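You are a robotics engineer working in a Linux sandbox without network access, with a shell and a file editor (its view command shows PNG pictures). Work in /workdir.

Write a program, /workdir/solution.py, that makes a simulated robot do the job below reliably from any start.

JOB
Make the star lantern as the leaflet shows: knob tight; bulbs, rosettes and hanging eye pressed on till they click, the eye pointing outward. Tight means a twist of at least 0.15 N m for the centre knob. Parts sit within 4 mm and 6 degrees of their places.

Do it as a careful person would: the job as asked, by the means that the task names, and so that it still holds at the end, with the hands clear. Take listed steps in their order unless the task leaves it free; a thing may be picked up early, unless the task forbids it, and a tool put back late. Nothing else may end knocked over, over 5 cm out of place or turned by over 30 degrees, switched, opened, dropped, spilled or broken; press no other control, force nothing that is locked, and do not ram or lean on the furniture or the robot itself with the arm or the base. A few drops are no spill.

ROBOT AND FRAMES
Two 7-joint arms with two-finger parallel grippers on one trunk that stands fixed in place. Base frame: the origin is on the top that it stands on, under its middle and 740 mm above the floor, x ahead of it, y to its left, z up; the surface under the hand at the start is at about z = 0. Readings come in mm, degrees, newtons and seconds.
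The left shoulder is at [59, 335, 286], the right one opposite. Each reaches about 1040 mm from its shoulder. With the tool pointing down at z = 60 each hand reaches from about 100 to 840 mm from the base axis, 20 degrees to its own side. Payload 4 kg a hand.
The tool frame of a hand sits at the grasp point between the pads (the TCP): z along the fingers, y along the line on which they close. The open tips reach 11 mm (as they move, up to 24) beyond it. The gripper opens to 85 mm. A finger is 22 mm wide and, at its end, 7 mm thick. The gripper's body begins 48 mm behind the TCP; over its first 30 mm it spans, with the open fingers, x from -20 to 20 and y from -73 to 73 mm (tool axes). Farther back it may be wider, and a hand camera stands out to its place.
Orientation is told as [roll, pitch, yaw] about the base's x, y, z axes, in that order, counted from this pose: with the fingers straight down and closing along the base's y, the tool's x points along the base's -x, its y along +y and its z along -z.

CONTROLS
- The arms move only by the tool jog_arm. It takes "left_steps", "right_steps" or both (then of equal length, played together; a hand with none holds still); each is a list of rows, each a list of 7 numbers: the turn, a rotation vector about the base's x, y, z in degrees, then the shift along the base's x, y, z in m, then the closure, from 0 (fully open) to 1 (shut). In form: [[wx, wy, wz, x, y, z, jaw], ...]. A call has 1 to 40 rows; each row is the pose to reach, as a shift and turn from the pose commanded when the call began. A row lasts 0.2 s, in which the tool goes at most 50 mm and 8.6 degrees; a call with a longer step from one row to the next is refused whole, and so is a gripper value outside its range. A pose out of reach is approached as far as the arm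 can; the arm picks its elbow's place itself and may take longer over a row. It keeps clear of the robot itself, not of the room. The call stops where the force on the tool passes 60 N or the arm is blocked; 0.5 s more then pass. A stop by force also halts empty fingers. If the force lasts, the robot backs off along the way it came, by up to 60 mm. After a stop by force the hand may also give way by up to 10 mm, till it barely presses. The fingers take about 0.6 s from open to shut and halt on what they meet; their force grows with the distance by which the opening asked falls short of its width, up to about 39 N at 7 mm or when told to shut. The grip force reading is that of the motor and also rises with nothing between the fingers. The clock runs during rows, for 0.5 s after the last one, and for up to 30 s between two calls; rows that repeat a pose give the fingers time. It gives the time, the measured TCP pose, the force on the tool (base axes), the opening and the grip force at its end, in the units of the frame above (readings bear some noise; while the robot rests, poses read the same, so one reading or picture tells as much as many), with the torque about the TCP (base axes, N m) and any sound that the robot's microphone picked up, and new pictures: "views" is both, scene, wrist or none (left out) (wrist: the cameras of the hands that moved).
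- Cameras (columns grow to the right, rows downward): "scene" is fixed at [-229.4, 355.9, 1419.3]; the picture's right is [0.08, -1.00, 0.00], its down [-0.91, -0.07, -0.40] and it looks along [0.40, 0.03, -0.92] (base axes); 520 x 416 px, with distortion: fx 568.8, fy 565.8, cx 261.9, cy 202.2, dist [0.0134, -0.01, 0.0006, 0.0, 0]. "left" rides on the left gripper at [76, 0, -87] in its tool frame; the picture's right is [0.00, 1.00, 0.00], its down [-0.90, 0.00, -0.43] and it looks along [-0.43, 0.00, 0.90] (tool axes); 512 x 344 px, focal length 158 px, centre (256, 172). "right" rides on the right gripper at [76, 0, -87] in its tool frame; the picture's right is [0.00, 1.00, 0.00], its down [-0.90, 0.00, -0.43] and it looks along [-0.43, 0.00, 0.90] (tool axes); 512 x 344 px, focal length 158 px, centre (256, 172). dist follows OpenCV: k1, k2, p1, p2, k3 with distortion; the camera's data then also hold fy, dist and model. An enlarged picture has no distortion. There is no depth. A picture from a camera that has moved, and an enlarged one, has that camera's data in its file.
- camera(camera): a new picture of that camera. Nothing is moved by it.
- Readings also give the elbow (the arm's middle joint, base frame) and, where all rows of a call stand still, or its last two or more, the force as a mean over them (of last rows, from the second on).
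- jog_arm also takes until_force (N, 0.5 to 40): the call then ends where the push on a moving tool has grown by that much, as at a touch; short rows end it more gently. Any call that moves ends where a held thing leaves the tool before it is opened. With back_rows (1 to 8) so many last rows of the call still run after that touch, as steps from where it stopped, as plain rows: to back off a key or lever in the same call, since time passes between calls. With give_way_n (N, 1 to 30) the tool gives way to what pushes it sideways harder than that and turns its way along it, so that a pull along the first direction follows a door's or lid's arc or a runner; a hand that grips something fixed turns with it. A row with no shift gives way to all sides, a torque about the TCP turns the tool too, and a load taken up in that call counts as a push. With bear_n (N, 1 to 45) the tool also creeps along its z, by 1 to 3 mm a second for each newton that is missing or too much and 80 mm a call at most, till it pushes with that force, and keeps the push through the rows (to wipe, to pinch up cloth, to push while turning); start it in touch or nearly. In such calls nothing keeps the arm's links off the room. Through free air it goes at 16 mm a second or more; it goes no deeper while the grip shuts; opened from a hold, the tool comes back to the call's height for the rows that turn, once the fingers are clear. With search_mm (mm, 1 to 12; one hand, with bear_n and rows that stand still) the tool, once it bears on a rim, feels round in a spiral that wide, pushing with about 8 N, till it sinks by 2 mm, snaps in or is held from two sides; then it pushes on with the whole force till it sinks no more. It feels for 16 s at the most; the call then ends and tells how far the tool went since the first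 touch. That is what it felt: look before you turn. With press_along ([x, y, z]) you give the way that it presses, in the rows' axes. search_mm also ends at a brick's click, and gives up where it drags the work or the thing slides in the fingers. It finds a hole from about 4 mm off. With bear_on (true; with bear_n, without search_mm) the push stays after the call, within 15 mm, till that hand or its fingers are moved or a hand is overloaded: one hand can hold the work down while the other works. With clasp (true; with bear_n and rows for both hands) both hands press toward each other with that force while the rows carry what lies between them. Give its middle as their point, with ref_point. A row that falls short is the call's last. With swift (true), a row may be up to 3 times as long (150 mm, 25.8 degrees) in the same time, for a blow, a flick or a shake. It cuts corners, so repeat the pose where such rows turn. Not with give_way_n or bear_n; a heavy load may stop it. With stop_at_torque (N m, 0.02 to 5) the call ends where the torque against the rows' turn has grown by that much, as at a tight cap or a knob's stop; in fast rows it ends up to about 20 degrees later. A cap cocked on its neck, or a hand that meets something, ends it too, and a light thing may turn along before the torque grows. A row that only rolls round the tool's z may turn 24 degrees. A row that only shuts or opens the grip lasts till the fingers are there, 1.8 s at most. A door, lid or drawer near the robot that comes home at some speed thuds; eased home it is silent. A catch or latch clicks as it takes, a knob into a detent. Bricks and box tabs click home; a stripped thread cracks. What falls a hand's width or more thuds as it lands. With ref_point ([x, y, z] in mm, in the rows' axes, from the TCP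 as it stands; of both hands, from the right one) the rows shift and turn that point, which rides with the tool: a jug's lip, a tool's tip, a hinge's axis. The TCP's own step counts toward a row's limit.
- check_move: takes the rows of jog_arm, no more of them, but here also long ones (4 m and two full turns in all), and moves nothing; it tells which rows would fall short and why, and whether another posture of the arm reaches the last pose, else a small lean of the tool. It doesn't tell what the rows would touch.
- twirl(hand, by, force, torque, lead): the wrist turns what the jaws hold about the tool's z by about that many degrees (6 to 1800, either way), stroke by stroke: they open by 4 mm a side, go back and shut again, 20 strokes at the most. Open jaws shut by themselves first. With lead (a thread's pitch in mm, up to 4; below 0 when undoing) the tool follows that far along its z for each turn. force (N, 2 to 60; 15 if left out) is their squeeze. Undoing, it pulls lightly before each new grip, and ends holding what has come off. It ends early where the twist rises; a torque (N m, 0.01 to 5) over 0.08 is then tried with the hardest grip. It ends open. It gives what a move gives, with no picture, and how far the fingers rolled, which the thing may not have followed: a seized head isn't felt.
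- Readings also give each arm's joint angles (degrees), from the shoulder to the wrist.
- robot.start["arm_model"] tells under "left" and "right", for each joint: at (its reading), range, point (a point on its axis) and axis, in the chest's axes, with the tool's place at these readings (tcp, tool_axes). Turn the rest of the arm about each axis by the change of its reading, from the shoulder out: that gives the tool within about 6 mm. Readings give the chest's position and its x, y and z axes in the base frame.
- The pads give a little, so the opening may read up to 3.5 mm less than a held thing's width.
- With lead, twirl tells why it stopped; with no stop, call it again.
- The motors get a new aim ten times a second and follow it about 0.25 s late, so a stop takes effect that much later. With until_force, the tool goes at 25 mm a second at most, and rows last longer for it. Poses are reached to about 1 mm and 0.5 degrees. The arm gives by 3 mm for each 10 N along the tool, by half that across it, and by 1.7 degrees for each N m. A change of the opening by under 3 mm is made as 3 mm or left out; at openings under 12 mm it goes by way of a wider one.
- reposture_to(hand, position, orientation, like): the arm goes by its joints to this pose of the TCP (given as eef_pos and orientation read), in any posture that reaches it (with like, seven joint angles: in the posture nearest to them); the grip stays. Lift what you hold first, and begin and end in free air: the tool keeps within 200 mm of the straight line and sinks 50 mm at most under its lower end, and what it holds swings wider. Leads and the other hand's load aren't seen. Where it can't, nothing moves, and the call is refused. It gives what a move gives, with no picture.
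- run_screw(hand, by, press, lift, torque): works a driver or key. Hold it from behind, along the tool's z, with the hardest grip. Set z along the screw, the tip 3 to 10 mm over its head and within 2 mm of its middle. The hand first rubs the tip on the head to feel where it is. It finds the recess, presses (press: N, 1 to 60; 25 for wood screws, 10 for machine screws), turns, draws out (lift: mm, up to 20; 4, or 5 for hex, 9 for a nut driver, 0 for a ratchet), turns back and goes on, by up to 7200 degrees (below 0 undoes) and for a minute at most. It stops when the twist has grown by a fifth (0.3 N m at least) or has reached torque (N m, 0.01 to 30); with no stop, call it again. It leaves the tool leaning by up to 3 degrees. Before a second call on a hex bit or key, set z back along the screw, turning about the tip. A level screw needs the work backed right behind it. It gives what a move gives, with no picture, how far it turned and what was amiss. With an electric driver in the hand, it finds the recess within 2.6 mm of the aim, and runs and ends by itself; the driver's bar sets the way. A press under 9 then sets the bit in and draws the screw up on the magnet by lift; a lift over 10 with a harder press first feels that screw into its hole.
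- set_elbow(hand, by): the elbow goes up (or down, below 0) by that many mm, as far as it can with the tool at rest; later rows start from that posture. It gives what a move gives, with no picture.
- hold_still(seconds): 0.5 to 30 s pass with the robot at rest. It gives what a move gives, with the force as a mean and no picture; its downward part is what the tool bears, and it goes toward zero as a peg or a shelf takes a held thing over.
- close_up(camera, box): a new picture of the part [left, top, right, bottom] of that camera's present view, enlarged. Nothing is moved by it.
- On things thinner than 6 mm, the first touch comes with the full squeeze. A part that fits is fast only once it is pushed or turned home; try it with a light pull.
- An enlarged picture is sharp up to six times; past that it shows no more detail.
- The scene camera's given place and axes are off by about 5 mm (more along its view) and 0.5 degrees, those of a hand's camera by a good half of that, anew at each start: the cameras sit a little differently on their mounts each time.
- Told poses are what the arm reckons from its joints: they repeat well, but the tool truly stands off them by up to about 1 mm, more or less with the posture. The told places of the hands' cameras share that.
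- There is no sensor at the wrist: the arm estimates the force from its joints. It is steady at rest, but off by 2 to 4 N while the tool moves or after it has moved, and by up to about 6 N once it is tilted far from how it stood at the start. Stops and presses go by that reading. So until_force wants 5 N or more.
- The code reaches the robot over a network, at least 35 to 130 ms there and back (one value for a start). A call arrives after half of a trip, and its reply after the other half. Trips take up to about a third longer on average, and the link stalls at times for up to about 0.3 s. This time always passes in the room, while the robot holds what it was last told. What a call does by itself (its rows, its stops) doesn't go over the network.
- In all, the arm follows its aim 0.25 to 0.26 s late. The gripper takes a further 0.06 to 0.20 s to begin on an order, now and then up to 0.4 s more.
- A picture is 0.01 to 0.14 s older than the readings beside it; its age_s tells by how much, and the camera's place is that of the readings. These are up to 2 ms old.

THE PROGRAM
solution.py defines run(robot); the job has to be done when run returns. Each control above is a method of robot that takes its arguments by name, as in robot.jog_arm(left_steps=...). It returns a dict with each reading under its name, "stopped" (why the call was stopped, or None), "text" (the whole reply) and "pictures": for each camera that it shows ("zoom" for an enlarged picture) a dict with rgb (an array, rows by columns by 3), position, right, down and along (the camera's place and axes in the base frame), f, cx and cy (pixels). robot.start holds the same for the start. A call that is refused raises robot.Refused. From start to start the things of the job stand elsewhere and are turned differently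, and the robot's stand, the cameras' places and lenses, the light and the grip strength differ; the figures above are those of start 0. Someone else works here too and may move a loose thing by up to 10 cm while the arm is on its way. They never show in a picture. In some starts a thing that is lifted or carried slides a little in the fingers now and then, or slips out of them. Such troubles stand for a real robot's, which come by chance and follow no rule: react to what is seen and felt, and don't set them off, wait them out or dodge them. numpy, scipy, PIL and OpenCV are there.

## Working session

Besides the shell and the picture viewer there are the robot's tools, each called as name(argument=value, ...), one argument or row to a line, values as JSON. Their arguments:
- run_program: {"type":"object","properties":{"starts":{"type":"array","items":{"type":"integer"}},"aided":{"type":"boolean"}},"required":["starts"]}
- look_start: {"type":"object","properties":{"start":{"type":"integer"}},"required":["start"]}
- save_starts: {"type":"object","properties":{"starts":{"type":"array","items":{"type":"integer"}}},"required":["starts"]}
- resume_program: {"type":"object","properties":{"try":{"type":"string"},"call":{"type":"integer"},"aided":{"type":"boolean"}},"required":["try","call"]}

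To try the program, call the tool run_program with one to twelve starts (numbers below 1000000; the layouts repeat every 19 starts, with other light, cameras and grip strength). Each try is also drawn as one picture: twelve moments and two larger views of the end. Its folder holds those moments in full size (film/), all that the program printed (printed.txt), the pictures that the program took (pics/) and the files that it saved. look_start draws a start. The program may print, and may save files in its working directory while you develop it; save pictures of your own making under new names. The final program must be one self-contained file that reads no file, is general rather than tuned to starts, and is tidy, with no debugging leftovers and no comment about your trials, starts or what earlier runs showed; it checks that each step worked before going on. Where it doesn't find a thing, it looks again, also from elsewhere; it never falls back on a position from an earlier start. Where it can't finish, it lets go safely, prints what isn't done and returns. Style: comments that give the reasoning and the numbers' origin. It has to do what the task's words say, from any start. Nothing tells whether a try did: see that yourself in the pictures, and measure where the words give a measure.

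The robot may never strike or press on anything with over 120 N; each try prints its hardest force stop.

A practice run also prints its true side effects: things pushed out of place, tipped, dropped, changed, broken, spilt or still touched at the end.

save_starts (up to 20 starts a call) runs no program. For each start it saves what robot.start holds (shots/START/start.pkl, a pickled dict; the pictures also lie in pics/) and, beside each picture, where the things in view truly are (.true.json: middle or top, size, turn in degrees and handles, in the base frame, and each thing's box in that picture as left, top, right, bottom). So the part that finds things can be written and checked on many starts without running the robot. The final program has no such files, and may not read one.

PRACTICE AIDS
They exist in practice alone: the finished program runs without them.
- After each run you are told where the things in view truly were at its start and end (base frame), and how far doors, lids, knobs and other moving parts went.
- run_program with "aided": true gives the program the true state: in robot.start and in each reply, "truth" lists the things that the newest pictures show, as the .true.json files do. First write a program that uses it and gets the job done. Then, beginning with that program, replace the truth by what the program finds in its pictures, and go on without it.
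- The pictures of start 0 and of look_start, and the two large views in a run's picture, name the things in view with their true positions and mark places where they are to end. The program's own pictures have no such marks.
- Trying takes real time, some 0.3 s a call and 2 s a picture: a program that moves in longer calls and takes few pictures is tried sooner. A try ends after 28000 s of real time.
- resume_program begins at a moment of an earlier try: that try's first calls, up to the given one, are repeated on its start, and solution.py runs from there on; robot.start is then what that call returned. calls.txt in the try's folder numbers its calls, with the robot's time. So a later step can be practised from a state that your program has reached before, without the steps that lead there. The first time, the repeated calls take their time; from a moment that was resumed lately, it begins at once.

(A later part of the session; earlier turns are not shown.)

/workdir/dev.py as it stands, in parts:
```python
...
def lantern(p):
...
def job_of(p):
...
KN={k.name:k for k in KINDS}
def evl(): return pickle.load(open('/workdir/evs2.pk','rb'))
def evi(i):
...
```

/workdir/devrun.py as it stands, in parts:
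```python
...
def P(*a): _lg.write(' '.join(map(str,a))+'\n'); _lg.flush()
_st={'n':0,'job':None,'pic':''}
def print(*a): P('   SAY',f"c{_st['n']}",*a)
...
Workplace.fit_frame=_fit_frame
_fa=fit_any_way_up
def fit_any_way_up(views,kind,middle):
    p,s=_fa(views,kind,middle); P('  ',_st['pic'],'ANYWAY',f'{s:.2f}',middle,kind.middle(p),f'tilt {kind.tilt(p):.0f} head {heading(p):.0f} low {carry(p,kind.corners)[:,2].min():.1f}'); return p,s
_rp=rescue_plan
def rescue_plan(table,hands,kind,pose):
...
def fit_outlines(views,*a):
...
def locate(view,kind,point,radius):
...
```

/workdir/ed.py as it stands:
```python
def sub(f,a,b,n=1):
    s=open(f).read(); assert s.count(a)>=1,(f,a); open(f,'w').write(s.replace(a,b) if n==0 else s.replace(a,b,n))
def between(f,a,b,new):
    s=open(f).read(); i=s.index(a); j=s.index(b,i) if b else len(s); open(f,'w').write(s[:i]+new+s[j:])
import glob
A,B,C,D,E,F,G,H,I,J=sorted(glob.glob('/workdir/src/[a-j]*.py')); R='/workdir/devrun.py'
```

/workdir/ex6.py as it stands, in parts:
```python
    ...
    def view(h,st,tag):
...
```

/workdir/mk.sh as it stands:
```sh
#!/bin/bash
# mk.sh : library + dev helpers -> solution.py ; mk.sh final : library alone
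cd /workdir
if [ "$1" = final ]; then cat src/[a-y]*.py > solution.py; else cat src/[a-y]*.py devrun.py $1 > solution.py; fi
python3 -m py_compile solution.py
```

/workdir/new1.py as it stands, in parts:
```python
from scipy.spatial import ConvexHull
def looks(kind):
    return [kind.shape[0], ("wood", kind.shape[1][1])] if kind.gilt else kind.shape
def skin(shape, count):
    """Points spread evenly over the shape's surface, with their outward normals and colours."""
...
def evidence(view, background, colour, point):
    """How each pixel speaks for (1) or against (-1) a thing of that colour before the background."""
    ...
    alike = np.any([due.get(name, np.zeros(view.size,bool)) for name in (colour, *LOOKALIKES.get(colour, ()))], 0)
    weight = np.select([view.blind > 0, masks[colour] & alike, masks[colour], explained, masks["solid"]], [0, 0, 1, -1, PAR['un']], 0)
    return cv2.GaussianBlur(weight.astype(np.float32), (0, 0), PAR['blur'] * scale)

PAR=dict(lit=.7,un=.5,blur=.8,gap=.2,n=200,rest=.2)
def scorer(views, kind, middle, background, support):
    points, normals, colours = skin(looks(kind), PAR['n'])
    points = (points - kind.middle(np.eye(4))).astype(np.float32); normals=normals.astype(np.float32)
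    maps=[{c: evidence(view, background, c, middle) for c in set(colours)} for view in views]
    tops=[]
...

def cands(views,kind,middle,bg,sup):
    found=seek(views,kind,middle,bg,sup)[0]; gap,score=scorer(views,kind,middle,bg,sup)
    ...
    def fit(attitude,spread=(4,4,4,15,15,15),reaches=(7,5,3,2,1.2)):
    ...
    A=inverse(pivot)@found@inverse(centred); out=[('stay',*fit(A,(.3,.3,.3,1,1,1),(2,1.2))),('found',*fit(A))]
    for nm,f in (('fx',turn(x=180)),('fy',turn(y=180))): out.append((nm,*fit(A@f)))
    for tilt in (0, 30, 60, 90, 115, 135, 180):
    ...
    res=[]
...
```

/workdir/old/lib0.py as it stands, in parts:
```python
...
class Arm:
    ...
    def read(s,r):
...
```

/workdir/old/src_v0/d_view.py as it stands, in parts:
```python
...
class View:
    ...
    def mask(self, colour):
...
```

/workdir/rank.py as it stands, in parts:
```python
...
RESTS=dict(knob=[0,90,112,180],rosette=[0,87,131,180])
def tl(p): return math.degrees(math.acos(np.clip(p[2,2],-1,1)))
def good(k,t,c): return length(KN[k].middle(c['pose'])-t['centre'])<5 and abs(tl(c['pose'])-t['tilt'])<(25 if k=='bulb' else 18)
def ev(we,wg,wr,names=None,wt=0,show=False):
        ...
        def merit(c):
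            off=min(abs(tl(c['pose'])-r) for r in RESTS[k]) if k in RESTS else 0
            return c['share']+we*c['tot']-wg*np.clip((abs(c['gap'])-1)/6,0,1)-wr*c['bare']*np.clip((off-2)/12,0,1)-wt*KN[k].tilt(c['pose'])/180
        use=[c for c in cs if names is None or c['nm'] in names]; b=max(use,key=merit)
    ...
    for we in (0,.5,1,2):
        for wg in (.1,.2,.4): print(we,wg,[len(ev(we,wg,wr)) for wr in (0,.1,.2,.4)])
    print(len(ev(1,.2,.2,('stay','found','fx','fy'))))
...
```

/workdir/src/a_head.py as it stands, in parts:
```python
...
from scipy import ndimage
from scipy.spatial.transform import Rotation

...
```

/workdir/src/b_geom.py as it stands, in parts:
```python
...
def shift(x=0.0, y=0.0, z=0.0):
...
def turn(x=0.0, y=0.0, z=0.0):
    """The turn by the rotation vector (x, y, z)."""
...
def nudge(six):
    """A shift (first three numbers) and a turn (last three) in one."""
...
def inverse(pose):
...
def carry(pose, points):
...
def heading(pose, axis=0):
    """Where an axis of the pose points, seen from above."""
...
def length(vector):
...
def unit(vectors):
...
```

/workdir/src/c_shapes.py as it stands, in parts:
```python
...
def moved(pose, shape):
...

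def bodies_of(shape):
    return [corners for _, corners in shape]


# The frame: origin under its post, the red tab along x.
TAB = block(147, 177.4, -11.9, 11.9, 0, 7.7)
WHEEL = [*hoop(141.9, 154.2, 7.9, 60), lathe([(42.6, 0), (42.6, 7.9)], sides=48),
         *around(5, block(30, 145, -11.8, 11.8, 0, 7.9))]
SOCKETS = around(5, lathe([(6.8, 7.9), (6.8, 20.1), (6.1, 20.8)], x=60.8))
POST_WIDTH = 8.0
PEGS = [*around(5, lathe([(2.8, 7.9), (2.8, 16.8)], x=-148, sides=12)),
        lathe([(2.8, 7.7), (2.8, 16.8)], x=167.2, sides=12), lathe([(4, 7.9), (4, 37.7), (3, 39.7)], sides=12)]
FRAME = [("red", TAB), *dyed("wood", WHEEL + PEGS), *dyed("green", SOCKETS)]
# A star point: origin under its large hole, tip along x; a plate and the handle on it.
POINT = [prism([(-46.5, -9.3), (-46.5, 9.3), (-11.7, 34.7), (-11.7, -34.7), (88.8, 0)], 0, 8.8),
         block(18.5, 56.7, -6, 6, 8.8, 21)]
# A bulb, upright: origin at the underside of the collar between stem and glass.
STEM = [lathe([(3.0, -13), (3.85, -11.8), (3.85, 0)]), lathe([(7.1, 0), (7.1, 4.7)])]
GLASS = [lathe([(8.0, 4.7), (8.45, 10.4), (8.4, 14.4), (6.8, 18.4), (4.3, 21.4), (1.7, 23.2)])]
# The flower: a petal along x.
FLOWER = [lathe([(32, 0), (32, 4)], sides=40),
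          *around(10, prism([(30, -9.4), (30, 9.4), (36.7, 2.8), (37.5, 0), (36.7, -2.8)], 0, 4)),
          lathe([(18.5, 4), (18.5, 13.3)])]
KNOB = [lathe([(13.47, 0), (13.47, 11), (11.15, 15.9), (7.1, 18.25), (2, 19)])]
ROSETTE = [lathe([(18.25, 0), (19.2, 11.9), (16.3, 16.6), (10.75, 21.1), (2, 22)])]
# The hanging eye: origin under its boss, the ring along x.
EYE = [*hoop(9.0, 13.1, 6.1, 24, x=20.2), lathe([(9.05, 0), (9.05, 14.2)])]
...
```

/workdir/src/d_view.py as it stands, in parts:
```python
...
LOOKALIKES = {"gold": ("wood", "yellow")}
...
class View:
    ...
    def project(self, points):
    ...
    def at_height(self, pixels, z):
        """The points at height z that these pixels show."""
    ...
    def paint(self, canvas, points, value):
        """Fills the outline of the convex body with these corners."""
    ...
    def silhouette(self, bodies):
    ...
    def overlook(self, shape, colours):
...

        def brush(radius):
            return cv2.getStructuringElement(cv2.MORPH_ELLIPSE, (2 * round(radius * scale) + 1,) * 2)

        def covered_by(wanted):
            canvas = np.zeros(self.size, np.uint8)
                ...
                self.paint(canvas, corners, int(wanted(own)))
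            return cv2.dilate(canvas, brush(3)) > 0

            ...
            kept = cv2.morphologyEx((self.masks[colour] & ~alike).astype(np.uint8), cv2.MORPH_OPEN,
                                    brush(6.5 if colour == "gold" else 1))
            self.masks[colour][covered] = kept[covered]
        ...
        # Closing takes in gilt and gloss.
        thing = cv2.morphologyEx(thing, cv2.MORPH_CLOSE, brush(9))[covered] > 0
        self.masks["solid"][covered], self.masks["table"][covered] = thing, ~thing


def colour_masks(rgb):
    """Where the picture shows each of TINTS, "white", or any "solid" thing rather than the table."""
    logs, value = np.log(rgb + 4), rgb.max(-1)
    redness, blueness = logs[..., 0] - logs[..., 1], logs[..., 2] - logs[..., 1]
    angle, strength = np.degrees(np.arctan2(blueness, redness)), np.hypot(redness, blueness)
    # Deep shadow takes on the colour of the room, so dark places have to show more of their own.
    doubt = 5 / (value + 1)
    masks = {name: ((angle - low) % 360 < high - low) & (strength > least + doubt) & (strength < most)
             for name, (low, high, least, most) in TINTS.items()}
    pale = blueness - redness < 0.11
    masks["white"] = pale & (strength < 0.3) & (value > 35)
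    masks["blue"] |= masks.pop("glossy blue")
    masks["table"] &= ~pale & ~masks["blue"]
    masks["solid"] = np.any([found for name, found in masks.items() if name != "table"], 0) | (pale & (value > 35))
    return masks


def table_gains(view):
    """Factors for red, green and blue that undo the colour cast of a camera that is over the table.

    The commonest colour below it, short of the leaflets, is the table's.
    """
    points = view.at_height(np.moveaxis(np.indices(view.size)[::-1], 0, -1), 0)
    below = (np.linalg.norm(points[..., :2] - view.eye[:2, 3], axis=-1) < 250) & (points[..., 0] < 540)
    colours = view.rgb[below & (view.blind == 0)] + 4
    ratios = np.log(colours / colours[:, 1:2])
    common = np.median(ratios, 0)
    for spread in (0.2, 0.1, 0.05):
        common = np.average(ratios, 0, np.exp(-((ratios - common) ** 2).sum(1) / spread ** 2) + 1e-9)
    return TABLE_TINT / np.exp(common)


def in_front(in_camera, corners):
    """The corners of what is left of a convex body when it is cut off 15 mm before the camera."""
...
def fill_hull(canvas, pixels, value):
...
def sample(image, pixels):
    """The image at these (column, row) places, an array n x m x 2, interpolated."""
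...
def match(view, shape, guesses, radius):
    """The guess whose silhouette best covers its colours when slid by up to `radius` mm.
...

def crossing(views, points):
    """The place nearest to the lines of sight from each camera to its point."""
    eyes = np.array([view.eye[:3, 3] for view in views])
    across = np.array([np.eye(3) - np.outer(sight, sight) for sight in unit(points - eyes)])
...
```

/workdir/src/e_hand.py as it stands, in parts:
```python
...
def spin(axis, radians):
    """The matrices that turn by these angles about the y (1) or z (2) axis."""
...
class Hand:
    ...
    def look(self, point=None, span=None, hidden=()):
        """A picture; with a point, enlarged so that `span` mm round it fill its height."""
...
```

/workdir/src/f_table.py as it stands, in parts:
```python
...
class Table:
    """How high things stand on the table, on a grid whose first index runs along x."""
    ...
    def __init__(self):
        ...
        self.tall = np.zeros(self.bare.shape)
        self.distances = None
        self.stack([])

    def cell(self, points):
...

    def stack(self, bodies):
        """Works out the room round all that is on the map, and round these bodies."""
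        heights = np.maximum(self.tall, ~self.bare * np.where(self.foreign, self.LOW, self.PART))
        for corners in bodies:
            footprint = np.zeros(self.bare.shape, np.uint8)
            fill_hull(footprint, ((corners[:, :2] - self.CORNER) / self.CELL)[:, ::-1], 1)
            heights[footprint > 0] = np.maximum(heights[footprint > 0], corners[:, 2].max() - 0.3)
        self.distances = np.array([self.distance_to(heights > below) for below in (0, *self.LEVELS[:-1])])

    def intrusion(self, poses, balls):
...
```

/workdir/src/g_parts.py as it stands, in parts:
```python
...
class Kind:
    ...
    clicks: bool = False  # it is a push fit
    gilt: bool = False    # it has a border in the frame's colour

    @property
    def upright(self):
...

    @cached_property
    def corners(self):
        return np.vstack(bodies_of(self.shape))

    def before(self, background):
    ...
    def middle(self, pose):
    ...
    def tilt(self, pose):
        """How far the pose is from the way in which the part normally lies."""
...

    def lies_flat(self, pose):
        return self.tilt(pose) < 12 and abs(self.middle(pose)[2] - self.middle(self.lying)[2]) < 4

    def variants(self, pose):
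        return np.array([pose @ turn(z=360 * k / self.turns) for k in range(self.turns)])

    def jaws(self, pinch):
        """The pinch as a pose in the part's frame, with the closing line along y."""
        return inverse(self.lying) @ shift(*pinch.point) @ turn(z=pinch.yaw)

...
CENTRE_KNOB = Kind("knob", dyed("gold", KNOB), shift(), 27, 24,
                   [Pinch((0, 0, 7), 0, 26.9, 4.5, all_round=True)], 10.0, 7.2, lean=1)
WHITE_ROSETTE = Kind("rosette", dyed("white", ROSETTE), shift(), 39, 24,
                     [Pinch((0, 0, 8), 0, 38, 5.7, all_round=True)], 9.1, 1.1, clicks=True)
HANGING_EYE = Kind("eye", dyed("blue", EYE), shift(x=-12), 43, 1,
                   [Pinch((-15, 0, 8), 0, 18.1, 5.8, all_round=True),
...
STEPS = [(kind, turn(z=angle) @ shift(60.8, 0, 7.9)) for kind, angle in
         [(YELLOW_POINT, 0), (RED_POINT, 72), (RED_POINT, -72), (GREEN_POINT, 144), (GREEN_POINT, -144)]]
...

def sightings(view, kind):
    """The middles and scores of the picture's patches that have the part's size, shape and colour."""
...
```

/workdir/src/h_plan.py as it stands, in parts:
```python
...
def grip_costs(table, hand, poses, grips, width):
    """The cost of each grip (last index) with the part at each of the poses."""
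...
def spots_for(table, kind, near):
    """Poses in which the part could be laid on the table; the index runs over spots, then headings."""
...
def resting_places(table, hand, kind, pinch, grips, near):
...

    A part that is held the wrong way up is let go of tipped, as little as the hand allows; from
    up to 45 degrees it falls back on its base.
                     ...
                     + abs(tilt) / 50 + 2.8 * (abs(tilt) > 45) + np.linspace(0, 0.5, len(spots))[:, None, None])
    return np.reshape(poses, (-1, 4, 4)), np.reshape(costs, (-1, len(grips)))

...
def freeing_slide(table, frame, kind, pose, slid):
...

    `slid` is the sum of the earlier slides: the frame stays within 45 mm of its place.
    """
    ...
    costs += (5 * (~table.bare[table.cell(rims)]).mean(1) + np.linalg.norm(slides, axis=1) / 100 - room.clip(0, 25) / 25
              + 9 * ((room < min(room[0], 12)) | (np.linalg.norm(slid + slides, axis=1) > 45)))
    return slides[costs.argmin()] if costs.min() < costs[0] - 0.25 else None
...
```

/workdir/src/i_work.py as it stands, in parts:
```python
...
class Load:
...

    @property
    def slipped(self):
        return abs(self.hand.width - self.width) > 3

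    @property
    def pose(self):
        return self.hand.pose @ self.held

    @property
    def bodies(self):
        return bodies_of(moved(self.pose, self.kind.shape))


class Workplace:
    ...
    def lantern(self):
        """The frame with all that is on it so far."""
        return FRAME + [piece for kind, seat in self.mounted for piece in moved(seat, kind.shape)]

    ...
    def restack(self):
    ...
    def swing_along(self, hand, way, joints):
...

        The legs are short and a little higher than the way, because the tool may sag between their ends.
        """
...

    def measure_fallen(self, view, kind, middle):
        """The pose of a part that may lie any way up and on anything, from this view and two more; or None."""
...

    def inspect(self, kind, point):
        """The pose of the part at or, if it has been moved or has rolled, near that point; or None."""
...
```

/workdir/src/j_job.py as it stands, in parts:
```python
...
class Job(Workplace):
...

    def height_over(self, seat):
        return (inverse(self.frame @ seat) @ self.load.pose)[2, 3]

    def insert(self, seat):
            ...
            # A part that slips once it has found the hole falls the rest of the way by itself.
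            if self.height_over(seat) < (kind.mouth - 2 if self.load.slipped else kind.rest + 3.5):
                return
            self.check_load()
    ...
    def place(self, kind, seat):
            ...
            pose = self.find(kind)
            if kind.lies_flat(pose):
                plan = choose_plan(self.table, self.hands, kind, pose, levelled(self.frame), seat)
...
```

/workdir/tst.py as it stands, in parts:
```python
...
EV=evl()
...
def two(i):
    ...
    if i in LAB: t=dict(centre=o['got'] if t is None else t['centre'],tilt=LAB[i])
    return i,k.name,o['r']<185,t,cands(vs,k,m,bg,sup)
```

View /workdir/v/t.png

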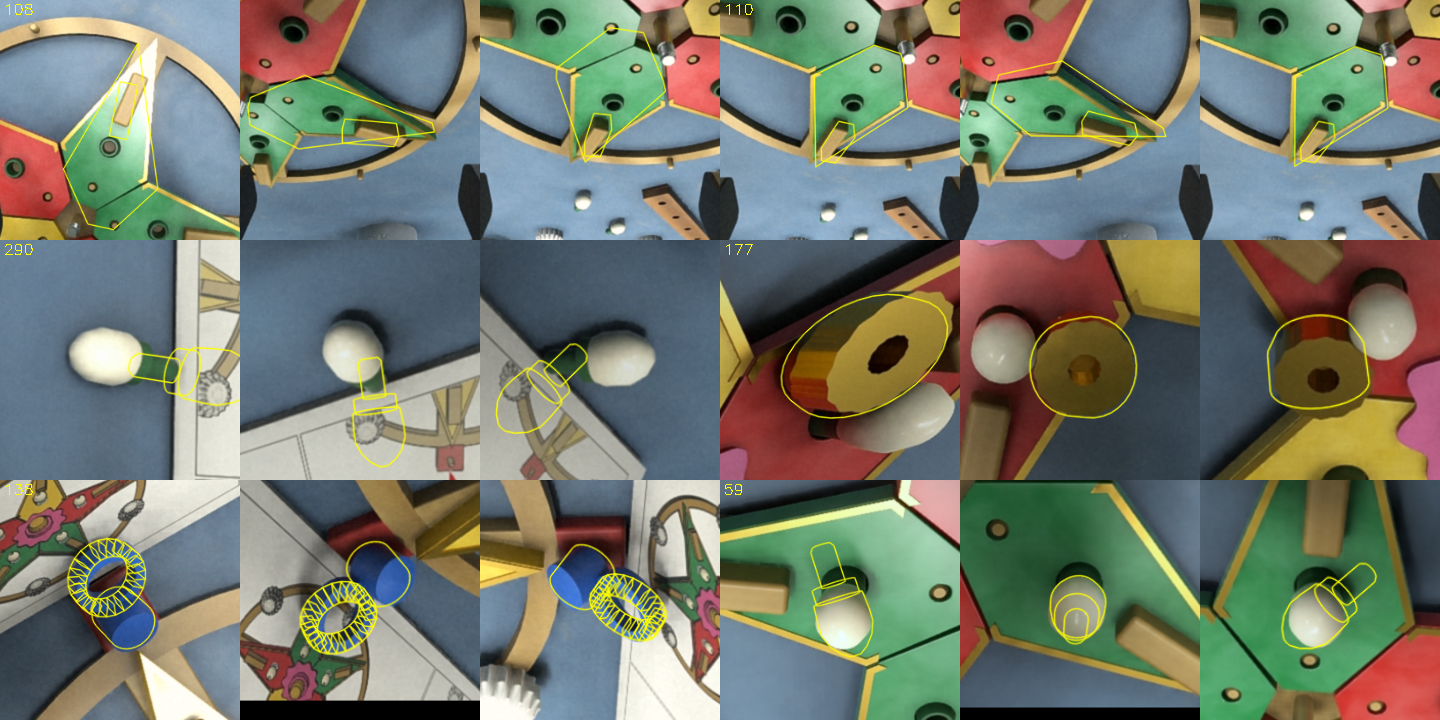

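```bash
cd /workdir && python3 - <<'E'
s=open('new1.py').read()
s=s.replace('''    weight = np.select([view.blind > 0, masks[colour] & alike, masks[colour], explained, masks["solid"]], [0, 0, 1, -1, PAR['un']], 0)
''','''    def small(mask):
        closed=cv2.morphologyEx(mask.astype(np.uint8),cv2.MORPH_CLOSE,brush); r=(PAR['width']/2+6)*scale
        core=cv2.distanceTransform(closed,cv2.DIST_L2,5)>r
        return mask&(cv2.distanceTransform((~core).astype(np.uint8),cv2.DIST_L2,5)>r+3*scale)
    weight = np.select([view.blind > 0, masks[colour] & alike, small(masks[colour]), explained, small(masks["solid"]&~explained)], [0, 0, 1, -1, PAR['un']], 0)
''')
s=s.replace("    points, normals, colours = skin(looks(kind), PAR['n'])\n","    points, normals, colours = skin(looks(kind), PAR['n']); PAR['width']=np.ptp(kind.corners[:,1])*(1.6 if kind.name=='bulb' else 1)\n")
s=s.replace("def cands(views,kind,middle,bg,sup):","def cands(views,kind,middle,bg,sup,seat):")
s=s.replace("    for nm,f in (('fx'","""    if PAR.get('em'):
        import copy
        views=[copy.copy(v) for v in views]
        for v in views:
            e={c:evidence(v,bg,c,middle) for c in dict(kind.shape)}; top=np.max(list(e.values()),0)
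            v.masks=dict(solid=top>.2,table=top<-.2,**{c:(e[c]>.2)&(e[c]>=top) for c in e})
        out=[('stay',*fit(A,(.3,.3,.3,1,1,1),(2,1.2))),('found',*fit(A))]
    if length(kind.middle(seat)-middle)<25: out.append(('seat',*fit(inverse(pivot)@seat@inverse(centred),(.3,.3,.3,1,1,1),(2,1.2))))
    for nm,f in (('fx'""")
open('new1.py','w').write(s)
s=open('tst.py').read()
s=s.replace("cands(vs,k,m,bg,sup)","cands(vs,k,m,bg,sup,p['frame']@STEPS[len(p['mounted'])][1])")
open('tst.py','w').write(s)
s=open('rank.py').read()
s=s.replace("we*c['tot']-wg*","we*c['tot']/c['area']**AP-wg*(c['nm']!='seat')*").replace("def tl(p)","AP=float(os.environ.get('AP',1))\ndef tl(p)").replace("for wr in (0,.1,.2,.4)])","for wr in (0,.1,.2)],[len(ev(we,wg,.1,wt=wt)) for wt in (.05,.1)])").replace("(.1,.2,.4): print","(.1,.2): print")
open('rank.py','w').write(s)
E
cat > go2.py <<'E'
from tst import *
PAR['em']=int(sys.argv[1])
ids=[i for i,o in enumerate(EV) if o['r']<185 or o['kind'] in('knob','rosette','eye') or i%6==0 or i==290]
with mp.Pool(2) as P: R=P.map(two,ids,chunksize=2)
pickle.dump(R,open(sys.argv[2],'wb'))
E
export OMP_NUM_THREADS=1; (python3 go2.py 0 R3.pk; python3 rank.py R3.pk; python3 go2.py 1 R4.pk; python3 rank.py R4.pk) > r34.txt 2>&1; cat r34.txt
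```

```text
Still running in the background as job /tmp/bash_jobs.1000/699231fd3111 (pid 8841).
```

```bash
cd /workdir && cat r34.txt
```

```text
no good candidate []
0 0.1 [11, 11, 11] [8, 18]
0 0.2 [12, 12, 12] [9, 9]
0.5 0.1 [5, 5, 5] [2, 8]
0.5 0.2 [8, 8, 8] [5, 5]
1 0.1 [6, 6, 6] [3, 9]
1 0.2 [8, 8, 8] [4, 5]
2 0.1 [9, 7, 7] [4, 9]
2 0.2 [7, 7, 7] [4, 5]
17
19 flower L 24 | found sh 0.89 ev 1.36 gap -0.2 tilt 157 err 8.4 | fy sh 0.89 ev 1.23 gap 1.3 tilt 24 err 1.2
20 flower L 24 | found sh 0.85 ev 1.28 gap 0.0 tilt 157 err 8.2 | fy sh 0.85 ev 1.16 gap 1.4 tilt 23 err 1.4
59 bulb L 0 | t30 sh 0.49 ev 0.52 gap -0.8 tilt 38 err 6.0 | t30 sh 0.63 ev 0.53 gap -6.7 tilt 21 err 4.5
162 bulb L 0 | stay sh 0.43 ev 0.41 gap -1.1 tilt 29 err 5.6 | seat sh 0.38 ev 0.38 gap -13.2 tilt 0 err 1.3
176 knob L 180 | t90 sh 0.29 ev 0.75 gap 0.7 tilt 88 err 6.2 | stay sh 0.25 ev 0.91 gap 0.9 tilt 171 err 1.7
177 knob L 180 | t135 sh 0.30 ev 0.71 gap 0.4 tilt 134 err 4.2 | t180 sh 0.26 ev 0.72 gap 0.3 tilt 175 err 2.2
222 bulb L 79 | t0 sh 0.50 ev 0.57 gap -12.3 tilt 19 err 5.2 | t60 sh 0.55 ev 0.63 gap -20.6 tilt 65 err 1.8
264 flower L 24 | found sh 0.95 ev 1.45 gap 0.2 tilt 157 err 7.6 | fy sh 0.96 ev 1.31 gap 1.1 tilt 23 err 1.5
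no good candidate [222, 224, 230]
0 0.1 [12, 10, 10] [9, 19]
0 0.2 [13, 11, 11] [10, 13]
0.5 0.1 [10, 8, 8] [7, 16]
0.5 0.2 [11, 9, 9] [8, 9]
1 0.1 [11, 8, 8] [7, 15]
1 0.2 [11, 8, 8] [7, 8]
2 0.1 [10, 8, 8] [9, 13]
2 0.2 [10, 8, 8] [8, 7]
18
19 flower L 24 | stay sh 0.76 ev 1.37 gap -0.9 tilt 157 err 9.1 | fx sh 0.76 ev 1.23 gap -21.3 tilt 24 err 0.9
20 flower L 24 | found sh 0.79 ev 1.28 gap 0.0 tilt 157 err 8.2 | t30 sh 0.78 ev 1.19 gap 2.2 tilt 23 err 1.3
221 bulb L 79 | t0 sh 0.42 ev 0.51 gap -13.4 tilt 24 err 8.8 | found sh 0.34 ev 0.53 gap -19.1 tilt 68 err 4.5
222 bulb L 79 | t0 sh 0.52 ev 0.57 gap -12.4 tilt 19 err 5.2 | None
224 flower L 25 | found sh 0.43 ev 1.10 gap -0.8 tilt 157 err 9.1 | None
225 flower L 23 | found sh 0.55 ev 1.27 gap -1.3 tilt 156 err 9.3 | fy sh 0.39 ev 1.10 gap -0.6 tilt 21 err 3.4
230 flower L 27 | found sh 0.50 ev 1.12 gap 0.5 tilt 153 err 9.2 | None
264 flower L 24 | found sh 0.90 ev 1.45 gap 0.1 tilt 156 err 7.6 | fy sh 0.88 ev 1.32 gap 0.8 tilt 23 err 1.2
```

```bash
cd /workdir && python3 - R3.pk <<'E'
from rank import *
import collections
for we,wg,wr,wt in ((.5,.1,.1,.05),(1,.1,.1,.05),(.7,.1,.1,.03)):
    M=collections.defaultdict(list)
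    for i,k,on,t,cs in R:
        if t is None: continue
        def merit(c):
            off=min(abs(tl(c['pose'])-r) for r in RESTS[k]) if k in RESTS else 0
            return c['share']+we*c['tot']/c['area']-wg*(c['nm']!='seat')*np.clip((abs(c['gap'])-1)/6,0,1)-wr*c['bare']*np.clip((off-2)/12,0,1)-wt*KN[k].tilt(c['pose'])/180
        far=lambda c: abs(tl(c['pose'])-t['tilt'])>35 or length(KN[k].middle(c['pose'])-t['centre'])>7
        m=max(merit(c) for c in cs if not far(c))-max([merit(c) for c in cs if far(c)],default=0)
        M[k.split()[-1],'L' if on else 'T',t['tilt']>60].append(round(m,2))
    print(we,wg,wr,wt)
    for k in sorted(M): print('  ',k,len(M[k]),[float(x) for x in sorted(M[k])[:7]])
# acceptance figures
def merit(c,k): return c['share']+.7*c['tot']/c['area']
print(sorted((round(max(merit(c,k) for c in cs),2),i,k[:4],t is not None) for i,k,on,t,cs in R)[:26])
E
```

```text
0.5 0.1 0.1 0.05
   ('bulb', 'L', False) 6 [0.04, 0.05, 0.08, 0.09, 0.09, 0.29]
   ('bulb', 'L', True) 23 [0.03, 0.1, 0.15, 0.17, 0.21, 0.33, 0.37]
   ('bulb', 'T', True) 16 [0.36, 0.39, 0.41, 0.42, 0.45, 0.48, 0.58]
   ('eye', 'L', False) 2 [0.26, 0.35]
   ('eye', 'L', True) 1 [0.19]
   ('eye', 'T', False) 6 [0.23, 0.26, 0.34, 0.46, 0.51, 0.55]
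   ('eye', 'T', True) 2 [0.11, 0.22]
   ('flower', 'L', False) 12 [0.03, 0.03, 0.04, 0.05, 0.11, 0.11, 0.11]
   ('flower', 'T', False) 3 [0.14, 0.15, 0.27]
   ('knob', 'L', False) 7 [0.15, 0.18, 0.19, 0.21, 0.22, 0.23, 0.27]
   ('knob', 'L', True) 5 [-0.06, -0.05, 0.12, 0.23, 0.38]
   ('knob', 'T', False) 2 [0.23, 0.24]
   ('knob', 'T', True) 13 [0.13, 0.14, 0.14, 0.14, 0.15, 0.15, 0.16]
   ('point', 'L', False) 26 [0.13, 0.14, 0.15, 0.15, 0.15, 0.15, 0.18]
   ('point', 'T', False) 2 [0.22, 0.41]
   ('rosette', 'L', False) 4 [0.19, 0.19, 0.22, 0.33]
   ('rosette', 'L', True) 1 [0.07]
   ('rosette', 'T', False) 25 [0.16, 0.18, 0.19, 0.19, 0.19, 0.21, 0.21]
   ('rosette', 'T', True) 28 [0.03, 0.04, 0.04, 0.04, 0.04, 0.05, 0.05]
1 0.1 0.1 0.05
   ('bulb', 'L', False) 6 [0.08, 0.14, 0.17, 0.19, 0.2, 0.47]
   ('bulb', 'L', True) 23 [0.0, 0.07, 0.16, 0.2, 0.34, 0.4, 0.43]
   ('bulb', 'T', True) 16 [0.47, 0.48, 0.5, 0.51, 0.51, 0.53, 0.68]
   ('eye', 'L', False) 2 [0.37, 0.4]
   ('eye', 'L', True) 1 [0.21]
   ('eye', 'T', False) 6 [0.23, 0.29, 0.37, 0.54, 0.59, 0.67]
   ('eye', 'T', True) 2 [0.13, 0.24]
   ('flower', 'L', False) 12 [0.03, 0.03, 0.04, 0.05, 0.1, 0.1, 0.12]
   ('flower', 'T', False) 3 [0.14, 0.15, 0.29]
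   ('knob', 'L', False) 7 [0.15, 0.18, 0.18, 0.22, 0.23, 0.24, 0.28]
   ('knob', 'L', True) 5 [-0.06, -0.05, 0.12, 0.27, 0.39]
   ('knob', 'T', False) 2 [0.24, 0.25]
   ('knob', 'T', True) 13 [0.13, 0.14, 0.15, 0.15, 0.15, 0.16, 0.17]
   ('point', 'L', False) 26 [0.15, 0.16, 0.16, 0.18, 0.23, 0.24, 0.26]
   ('point', 'T', False) 2 [0.26, 0.47]
   ('rosette', 'L', False) 4 [0.19, 0.2, 0.25, 0.34]
   ('rosette', 'L', True) 1 [0.07]
   ('rosette', 'T', False) 25 [0.17, 0.19, 0.2, 0.2, 0.2, 0.21, 0.21]
   ('rosette', 'T', True) 28 [0.02, 0.03, 0.04, 0.04, 0.04, 0.05, 0.05]
0.7 0.1 0.1 0.03
   ('bulb', 'L', False) 6 [0.07, 0.1, 0.13, 0.13, 0.15, 0.36]
   ('bulb', 'L', True) 23 [0.02, 0.08, 0.15, 0.18, 0.26, 0.36, 0.38]
   ('bulb', 'T', True) 16 [0.41, 0.43, 0.43, 0.45, 0.47, 0.5, 0.62]
   ('eye', 'L', False) 2 [0.29, 0.35]
   ('eye', 'L', True) 1 [0.22]
   ('eye', 'T', False) 6 [0.21, 0.26, 0.33, 0.47, 0.52, 0.58]
   ('eye', 'T', True) 2 [0.13, 0.24]
   ('flower', 'L', False) 12 [0.01, 0.02, 0.02, 0.04, 0.08, 0.09, 0.09]
   ('flower', 'T', False) 3 [0.12, 0.13, 0.26]
   ('knob', 'L', False) 7 [0.13, 0.16, 0.17, 0.2, 0.21, 0.22, 0.25]
   ('knob', 'L', True) 5 [-0.05, -0.04, 0.13, 0.25, 0.39]
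   ('knob', 'T', False) 2 [0.22, 0.22]
   ('knob', 'T', True) 13 [0.14, 0.15, 0.15, 0.16, 0.16, 0.17, 0.17]
   ('point', 'L', False) 26 [0.13, 0.13, 0.14, 0.14, 0.15, 0.16, 0.19]
   ('point', 'T', False) 2 [0.21, 0.41]
   ('rosette', 'L', False) 4 [0.17, 0.18, 0.22, 0.32]
   ('rosette', 'L', True) 1 [0.09]
   ('rosette', 'T', False) 25 [0.14, 0.17, 0.17, 0.18, 0.18, 0.19, 0.19]
   ('rosette', 'T', True) 28 [0.04, 0.06, 0.06, 0.06, 0.06, 0.06, 0.07]
[(np.float64(0.34), 179, 'knob', False), (np.float64(0.38), 183, 'knob', False), (np.float64(0.63), 180, 'knob', False), (np.float64(0.64), 178, 'knob', False), (np.float64(0.65), 258, 'bulb', False), (np.float64(0.7), 181, 'knob', False), (np.float64(0.78), 282, 'gree', True), (np.float64(0.79), 182, 'knob', True), (np.float64(0.8), 213, 'gree', True), (np.float64(0.81), 212, 'gree', True), (np.float64(0.83), 177, 'knob', True), (np.float64(0.83), 221, 'bulb', True), (np.float64(0.83), 281, 'gree', True), (np.float64(0.86), 162, 'bulb', True), (np.float64(0.86), 176, 'knob', True), (np.float64(0.88), 150, 'gree', True), (np.float64(0.89), 252, 'bulb', True), (np.float64(0.92), 253, 'bulb', True), (np.float64(0.94), 9, 'bulb', True), (np.float64(0.95), 133, 'eye', False), (np.float64(0.95), 175, 'knob', False), (np.float64(0.95), 210, 'gree', True), (np.float64(0.96), 35, 'bulb', True), (np.float64(0.97), 54, 'bulb', True), (np.float64(0.97), 108, 'gree', True), (np.float64(0.97), 110, 'gree', True)]
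```

```bash
cd /workdir && python3 - R3.pk <<'E'
from rank import *
T=['t0','t30','t60','t90','t115','t135','t180']
for nm in (None,['stay','found','seat']+T,['stay','seat']+T,['stay','seat','found','fy']+T,['stay','seat','found','t0','t60','t115','t180']):
    print(nm,ev(.7,.1,.1,nm,.05))
E
```

```text
None [110, 176, 177]
['stay', 'found', 'seat', 't0', 't30', 't60', 't90', 't115', 't135', 't180'] [19, 110, 176, 177]
['stay', 'seat', 't0', 't30', 't60', 't90', 't115', 't135', 't180'] [19, 176, 177]
['stay', 'seat', 'found', 'fy', 't0', 't30', 't60', 't90', 't115', 't135', 't180'] [110, 176, 177]
['stay', 'seat', 'found', 't0', 't60', 't115', 't180'] [19, 20, 42, 110, 176, 177, 201, 224, 225, 230, 264]
```

```bash
cd /workdir && python3 - <<'E'
from ed import *
sub(A,"from scipy.spatial.transform","from scipy.spatial import ConvexHull\nfrom scipy.spatial.transform")
# shapes
sub(C,'''def bodies_of(shape):
    return [corners for _, corners in shape]
''','''def bodies_of(shape):
    return [corners for _, corners in shape]


def low_first(bodies):
    return sorted(bodies, key=lambda corners: corners[:, 2].max())


def skin_of(shape, count=200):
    """Points spread evenly over the shape's surface, with their outward normals and their colours."""
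    hulls = [ConvexHull(corners) for corners in bodies_of(shape)]
    faces = np.vstack([hull.points[hull.simplices] for hull in hulls])
    normals = np.vstack([hull.equations[:, :3] for hull in hulls])
    colours = np.repeat([colour for colour, _ in shape], [len(hull.simplices) for hull in hulls])
    areas = np.linalg.norm(np.cross(faces[:, 1] - faces[:, 0], faces[:, 2] - faces[:, 0]), axis=1)
    chance = np.random.default_rng(0)
    drawn = chance.choice(len(faces), 20 * count, p=areas / areas.sum())
    points = np.einsum("ni,nij->nj", chance.dirichlet([1, 1, 1], len(drawn)), faces[drawn])
    lifted = np.column_stack([points + 0.2 * normals[drawn], np.ones(len(drawn))])
    # Of the points that no other body covers, each next one is the farthest from those before it.
    gaps, chosen = 1e6 * np.all([(lifted @ hull.equations.T).max(1) > 0 for hull in hulls], 0), []
    for _ in range(count):
        chosen.append(gaps.argmax())
        gaps = np.minimum(gaps, np.linalg.norm(points - points[chosen[-1]], axis=1))
    return points[chosen], normals[drawn[chosen]], colours[drawn[chosen]]
''')
# view
sub(D,'''        def brush(radius):
            return cv2.getStructuringElement(cv2.MORPH_ELLIPSE, (2 * round(radius * scale) + 1,) * 2)

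''','')
sub(D,"cv2.dilate(canvas, brush(3)) > 0","cv2.dilate(canvas, brush(3 * scale)) > 0")
sub(D,'''brush(6.5 if colour == "gold" else 1))''','''brush(scale * (6.5 if colour == "gold" else 1)))''')
sub(D,"brush(9))","brush(9 * scale))")
sub(D,'''        self.masks["solid"][covered], self.masks["table"][covered] = thing, ~thing

''','''        self.masks["solid"][covered], self.masks["table"][covered] = thing, ~thing

    def evidence(self, background, colour, width, point):
        """How each pixel speaks for (1) or against (-1) a thing of that colour and width near the point.

        What looks as the background should speaks against it, unless it has the same colour. Any
        other colour counts half, since glossy things mirror what they lie on. Shadows don't count.
        """
        masks, scale = colour_masks(self.rgb), self.scale(point)
        value = self.rgb.max(-1)
        if masks["table"].any():
            masks["table"] &= value > 0.7 * np.median(value[masks["table"]])
        names, canvas = ["table", *dict(background)], np.zeros(self.size, np.uint8)
        for own, corners in background:
            self.paint(canvas, corners, names.index(own))
        explained, alike = np.zeros((2, *self.size), bool)
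        for number, name in enumerate(names):
            due = cv2.dilate((canvas == number).astype(np.uint8), brush(2 * scale)) > 0
            explained |= due & masks[name]
            alike |= due & (name in (colour, *LOOKALIKES.get(colour, ())))

        def small(mask):
            """A patch much wider than the thing is a leaflet, or gloss."""
            closed = cv2.morphologyEx(mask.astype(np.uint8), cv2.MORPH_CLOSE, brush(2 * scale))
            core = cv2.distanceTransform(closed, cv2.DIST_L2, 5) > (width / 2 + 6) * scale
            return mask & (cv2.distanceTransform((~core).astype(np.uint8), cv2.DIST_L2, 5) > (width / 2 + 9) * scale)

        weights = np.select([(self.blind > 0) | (masks[colour] & alike), small(masks[colour]), explained,
                             small(masks["solid"] & ~explained)], [0, 1, -1, 0.5], 0)
        return cv2.GaussianBlur(weights.astype(np.float32), (0, 0), 0.8 * scale)


def brush(radius):
    return cv2.getStructuringElement(cv2.MORPH_ELLIPSE, (2 * round(radius) + 1,) * 2)

''')
between(D,"\n\ndef crossing(",None,"")
# table
sub(F,"        self.distances = None\n","        self.distances = self.support = None\n")
between(F,"    def stack(self","        self.distances = np.array([self.dist",'''    def stack(self, bodies):
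        """Works out the room round all that is on the map and round these bodies, and their heights."""
        tops = np.zeros(self.bare.shape, np.uint8)
        for corners in low_first(bodies):
            fill_hull(tops, ((corners[:, :2] - self.CORNER) / self.CELL)[:, ::-1], round(corners[:, 2].max()))
        # What lies close beside a body mustn't seem to lie on it.
        self.support = cv2.erode(tops, np.ones((3, 3), np.uint8))
        heights = np.max([self.tall, ~self.bare * np.where(self.foreign, self.LOW, self.PART), tops], 0)
''')
# parts
sub(G,'''    gilt: bool = False    # it has a border in the frame's colour
''','''    gilt: bool = False    # its border and its handle have the frame's colour
    rights: float = 65    # from up to this tilt it falls back on its base
    rests: tuple = ()     # the tilts at which a round part can lie; the last but one is on its shoulder
''')
sub(G,'''    @cached_property
    def corners(self):
        return np.vstack(bodies_of(self.shape))
''','''    @property
    def looks(self):
        return [self.shape[0], ("wood", self.shape[1][1])] if self.gilt else self.shape

    @cached_property
    def corners(self):
        return np.vstack(bodies_of(self.shape))

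    @cached_property
    def skin(self):
        return skin_of(self.looks)
''')
between(G,"    def lies_flat(","    def variants(",'''    def lies_flat(self, pose):
        tops = [[corners[:, 2].max() for corners in bodies_of(moved(at, self.shape))] for at in (pose, self.lying)]
        return self.tilt(pose) < 20 and np.abs(np.diff(tops, axis=0)).max() < 5

    def laid_flat(self, pose):
        flat = turn(z=heading(pose @ inverse(self.lying))) @ self.lying
        return shift(*(self.middle(pose) - self.middle(flat))[:2]) @ flat

''')
sub(G,"10.0, 7.2, lean=1)","10.0, 7.2, lean=1,\n                   rights=40, rests=(0, 90, 112, 180))")
sub(G,"9.1, 1.1, clicks=True)\nHANGING","9.1, 1.1, clicks=True,\n                     rights=50, rests=(0, 87, 132, 180))\nHANGING")
between(G,"def fit_any_way_up(","def sightings(",'''class FallenPart:
    """A part that may lie any way up and on anything, seen from several sides round a point."""

    def __init__(self, views, kind, point, lantern, table):
        self.views, self.kind, self.point, self.table = views, kind, point, table
        self.centred = shift(*-kind.middle(np.eye(4)))
        width = max(np.ptp(kind.corners[:, 1]), 27)
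        self.evidence = [{colour: view.evidence(lantern, colour, width, point) for colour in dict(kind.looks)}
                         for view in views]
        self.screens = [np.zeros(view.size, np.uint8) for view in views]
        for (view, screen), corners in itertools.product(zip(views, self.screens), low_first(bodies_of(lantern))):
            view.paint(screen, corners, int(corners[:, 2].max()))

    def rest(self, turns, middles):
        """For many poses: the points of the part's skin, its gap to what is below, and if that is bare table."""
        points = carry(self.centred, self.kind.skin[0]) @ np.swapaxes(turns, 1, 2) + middles[:, None]
        below = self.table.support[self.table.cell(points)]
        return points, (points[..., 2] - below).min(1), ~below.any(1)

    def judge(self, turns, middles):
        """For many poses: the sum of the evidence that the part covers, the area covered, and a doubt.

        Evidence and area are 1 for an average silhouette. The doubt is 1 for a part that floats or
        is sunk in something, and 1 more for a round part that would roll over.
        """
        _, normals, colours = self.kind.skin
        points, gaps, on_table = self.rest(turns, middles)
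        total = area = 0
        for view, evidence, screen in zip(self.views, self.evidence, self.screens):
            pixels, found = view.project(points), np.zeros(points.shape[:2])
            for colour, image in evidence.items():
                found[:, colours == colour] = sample(image, pixels[:, colours == colour])
            # Something higher on the lantern may hide it.
            found = np.where(sample(screen, pixels) > points[..., 2] + 3, np.maximum(found, 0), found)
            facing = np.maximum(np.einsum("nj,njk->nk", unit(view.eye[:3, 3] - middles), turns) @ normals.T, 0)
            facing *= 4 / len(self.views)
            total, area = total + (found * facing).mean(1), area + facing.mean(1)
        doubt = np.clip((np.abs(gaps) - 1) / 6, 0, 1)
        if self.kind.rests:
            tilts = np.degrees(np.arccos(np.clip(turns[:, 2, 2], -1, 1)))
            doubt += on_table * np.clip((np.abs(tilts[:, None] - self.kind.rests).min(1) - 2) / 12, 0, 1)
        return total, area, doubt

    def search(self, count=6000, brood=40):
        """The pose that covers the most evidence: the best of many random ones, improved in ever smaller steps."""
        def scores(turns, middles):
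            total, _, doubt = self.judge(turns, middles)
            return total - 0.2 * doubt

        chance = np.random.default_rng(0)
        turns = Rotation.from_quat(chance.normal(size=(count, 4))).as_matrix()
        # Half of them lie nearly flat.
        wobbles = Rotation.from_rotvec(chance.normal(0, 10, (count, 3)), degrees=True).as_matrix()
        turns[::2] = (wobbles @ spin(2, chance.uniform(0, 2 * np.pi, count)) @ self.kind.lying[:3, :3])[::2]
        middles = self.point + chance.normal(0, 5 + self.kind.size / 10, (count, 3))
        middles[:, 2] -= self.rest(turns, middles)[1]
        best = np.argsort(-scores(turns, middles))
        for stage, size in enumerate(np.geomspace(1, 0.1, 16)):
            parents = np.repeat(best[:max(6, int(80 * 0.82 ** stage))], brood)
            steps = chance.normal(0, size, (len(parents), 6)) * chance.uniform(0.2, 1, (len(parents), 1))
            steps[::brood] = 0
            twists = Rotation.from_rotvec(steps[:, 3:] * 400 / self.kind.size ** 0.7, degrees=True).as_matrix()
            turns, middles = twists @ turns[parents], middles[parents] + 5 * steps[:, :3]
            found = scores(turns, middles).reshape(-1, brood)
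            best = (found.argmax(1) + brood * np.arange(len(found)))[np.argsort(-found.max(1))]
        pose = shift(*middles[best[0]])
        pose[:3, :3] = turns[best[0]]
        return pose @ self.centred

    def refine(self, guess, spread, reaches):
        """The pose near the guess that fits the edges best, and its merit: up to 1.7, under 0.6 if it isn't there."""
        pivot = shift(*self.kind.middle(guess))
        after = inverse(pivot) @ guess
        # Each posture puts its camera off by a millimetre or so, hence two more numbers for each view.
        x, share = fit_outlines(
            self.views, self.kind.solid,
            lambda x: [shift(*x[6 + 2 * k:8 + 2 * k]) @ view.inward @ pivot @ nudge(x) @ after
                       for k, view in enumerate(self.views)],
            [spread] * 3 + [3.7 * spread] * 3 + [1, 1] * len(self.views), reaches)
        pose = pivot @ nudge(x) @ after
        total, area, doubt = np.ravel(self.judge(pose[None, :3, :3], self.kind.middle(pose)[None]))
        # Outlines hardly tell a flat part's top from its bottom, but it mostly lands upright.
        return pose, share + 0.7 * total / area - 0.1 * doubt - self.kind.tilt(pose) / 3500 * (not self.kind.rests)

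    def measure(self, seat):
        """Its pose, or None. The search finds the place; how it is turned there shows best at its edges."""
        kind, found = self.kind, self.search()
        pivot = shift(*kind.middle(found))

        def cover(guess):
            return sum(match(view, kind.solid, [guess], 4)[1] for view in self.views)

        guesses = [found @ inverse(self.centred) @ turn(y=180) @ self.centred]
        for tilt in (0, 30, 60, 90, 115, 135, 180):
            yaws = range(0, 360, 20) if tilt % 180 or kind.turns == 1 else [0]
            rolls = range(0, 360, 90) if tilt % 180 and kind.turns == 1 else [0]
            guesses += sorted((pivot @ turn(z=yaw) @ turn(y=tilt) @ turn(z=roll) @ self.centred
                               for yaw in yaws for roll in rolls), key=cover)[-2:]
        fits = [self.refine(guess, 4, (7, 5, 3, 2, 1.2)) for guess in guesses] + [self.refine(found, 0.3, (2, 1.2))]
        if length(kind.middle(seat) - kind.middle(found)) < 25:
            # A part that has dropped on to its seat rightly seems to be sunk in it.
            pose, merit = self.refine(seat, 0.3, (2, 1.2))
            fits.append((pose, merit + 0.1))
        return max(fits, key=lambda fit: fit[1])


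''')
sub(G,'"""Its pose, or None. The search','"""Its pose and the merit. The search')
# plan
between(H,'''    A part that is held the wrong way up is let go''',"    return np.reshape(poses, (-1, 4, 4))",'''    The hand can turn a part over by some 100 degrees. That leaves a flat one so little tipped that
    it falls on its base; a round one would roll back, so it is rested on its shoulder in between.
    """
    spots, jaws = spots_for(table, kind, near), kind.jaws(pinch)
    spots = spots[::len(spots) // 15 + 1]
    tilts = {tilt: tilt / 50 + 0.15 * max(tilt - kind.rights, 0) for tilt in (0, 20, 40, 50, 60, 70, 80)}
    tilts.update({rest + 3: 3.3 for rest in kind.rests[2:3]})
    tilts = {180: 8.0, **tilts, **{-tilt: cost for tilt, cost in tilts.items()}}
    poses, costs = [], []
    for tilt in tilts if pinch.all_round else [0]:
        tipped = jaws @ turn(y=tilt) @ inverse(jaws)
        poses.append(shift(z=-carry(kind.lying @ tipped, kind.corners)[:, 2].min()) @ spots @ tipped)
        costs.append(grip_costs(table, hand, shift(z=3) @ poses[-1], grips, pinch.width)
                     + tilts[tilt] + np.linspace(0, 0.5, len(spots))[:, None, None])
''')
sub(H,"stays within 45 mm of its place","stays within 32 mm of its place")
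sub(H,"axis=1) > 45)))","axis=1) > 32)))")
# work
sub(I,"moved(seat, kind.shape)]","moved(seat, kind.looks)]")
between(I,"        The legs are short and a little higher","            try:",'''        The legs are short and a little higher than the way, because the tool strays between their ends.
        """
        steps = np.diff(way, axis=0)
        legs = math.ceil(max(np.abs(joints - hand.joints).max() / 90, np.linalg.norm(steps[:, :3, 3], axis=1).sum() / 130,
                             math.degrees(np.linalg.norm(steps[:, :3, 2], axis=1).sum()) / 35, 1))
        for leg, posture in enumerate(np.linspace(hand.joints, joints, legs + 1)[1:], 1):
''')
between(I,"    def measure_fallen(","    def inspect(",'''    def lies_free(self, kind, pose):
        """Whether the part lies on the table as it was delivered, clear of the lantern."""
        return kind.lies_flat(pose) and not self.table.support[self.table.cell(carry(pose, kind.skin[0]))].any()

    def measure_fallen(self, view, kind, point):
        """The pose of a part that may lie any way up and on anything, from this view and two more; or None."""
        views = [view]
        for _ in range(2):
            hand = self.go_over(point, 220, self.hands, views, 50)
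            views.append(self.single_out(kind, hand.look(point, kind.size + 80)))
        self.restack()
        part = FallenPart(views, kind, point, moved(self.frame, self.lantern()), self.table)
        pose, merit = part.measure(self.frame @ STEPS[len(self.mounted)][1])
        if merit < 0.6:
            return None
        return kind.laid_flat(pose) if self.lies_free(kind, pose) else pose

    def identify(self, view, kind, place):
        """The pose of the part that this close view shows at that place, or None."""
        guess, score = locate(view, kind, place, 20)
        if kind in self.upset:
            return self.measure_fallen(view, kind, kind.middle(guess)) if score > 0.25 else None
        return self.measure_lying(view, kind, guess) if score > 0.55 else None

''')
sub(J,"            if kind.lies_flat(pose):","            if self.lies_free(kind, pose):")
sub(J,'''    def height_over(self, seat):
        return (inverse(self.frame @ seat) @ self.load.pose)[2, 3]
''','''    def offset_from(self, seat):
        return (inverse(self.frame @ seat) @ self.load.pose)[:3, 3]

    def height_over(self, seat):
        return self.offset_from(seat)[2]
''')
sub(J,'''            if self.height_over(seat) < (kind.mouth - 2 if self.load.slipped else kind.rest + 3.5):
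                return''','''            if (self.height_over(seat) < (kind.mouth - 2 if self.load.slipped else kind.rest + 3.5)
                    and length(self.offset_from(seat)[:2]) < 5):
                return''')
between(R,"_fa=fit_any_way_up","_rp=rescue_plan",'''_fa=FallenPart.measure
def _measure(s,seat):
    p,m=_fa(s,seat); kind=s.kind; P('  ',_st['pic'],'ANYWAY',f'{m:.2f}',s.point,kind.middle(p),f'tilt {kind.tilt(p):.0f} head {heading(p):.0f} low {carry(p,kind.corners)[:,2].min():.1f}'); return p,m
FallenPart.measure=_measure
''')
E
./mk.sh drop.py; cat > tst2.py <<'E'
from dev import *
import multiprocessing as mp
cv2.setNumThreads(1)
EV=evl(); LAB=eval(open('lab.txt').read()); TB=Table()
def fp(vs,k,m,p):
    j=job_of(p); j.table=TB; j.restack()
    return FallenPart(vs,k,m,moved(j.frame,j.lantern()),TB).measure(j.frame@STEPS[min(len(j.mounted),17)][1])
def one(i):
    vs,mid,k,p,o=evi(i); m=vs[0].at_height(vs[0].project(mid),10); t=o['t']
    if i in LAB: t=dict(centre=o['got'] if t is None else t['centre'],tilt=LAB[i])
    t0=time.time(); pose,merit=fp(vs,k,m,p); tilt=math.degrees(math.acos(np.clip(pose[2,2],-1,1)))
    return i,k.name,o['r']<185,merit,tilt,t and length(k.middle(pose)-t['centre']),t and t['tilt'],k.lies_flat(pose),time.time()-t0
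if __name__=='__main__':
    ids=[i for i,o in enumerate(EV) if o['r']<185 or o['kind'] in('knob','rosette','eye') or i%6==3 or i==290]
    with mp.Pool(2) as P: R=P.map(one,ids,chunksize=2)
    for r in R:
        if r[3]<.7 or r[5] is not None and (r[5]>5 or abs(r[4]-r[6])>18 or (not r[2] and r[6] in(0,79) and not r[7])): print(r[0],r[1],r[2],'merit %.2f tilt %.0f'%r[3:5],r[5] and round(r[5],1),r[6],r[7])
    print(len(R),max(r[8] for r in R))
E
OMP_NUM_THREADS=1 timeout 575 python3 tst2.py
```

```text
59 bulb True merit 0.94 tilt 23 4.7 0 False
176 knob True merit 0.85 tilt 88 6.2 180 False
177 knob True merit 0.83 tilt 88 4.4 180 False
178 knob True merit 0.63 tilt 115 None None False
179 knob False merit 0.19 tilt 61 None None False
180 knob True merit 0.62 tilt 136 None None False
181 knob True merit 0.69 tilt 138 None None False
183 knob False merit 0.23 tilt 73 None None False
261 bulb False merit 0.46 tilt 5 None None False
281 green point True merit 0.69 tilt 19 4.4 23 False
205 6.925092697143555
```

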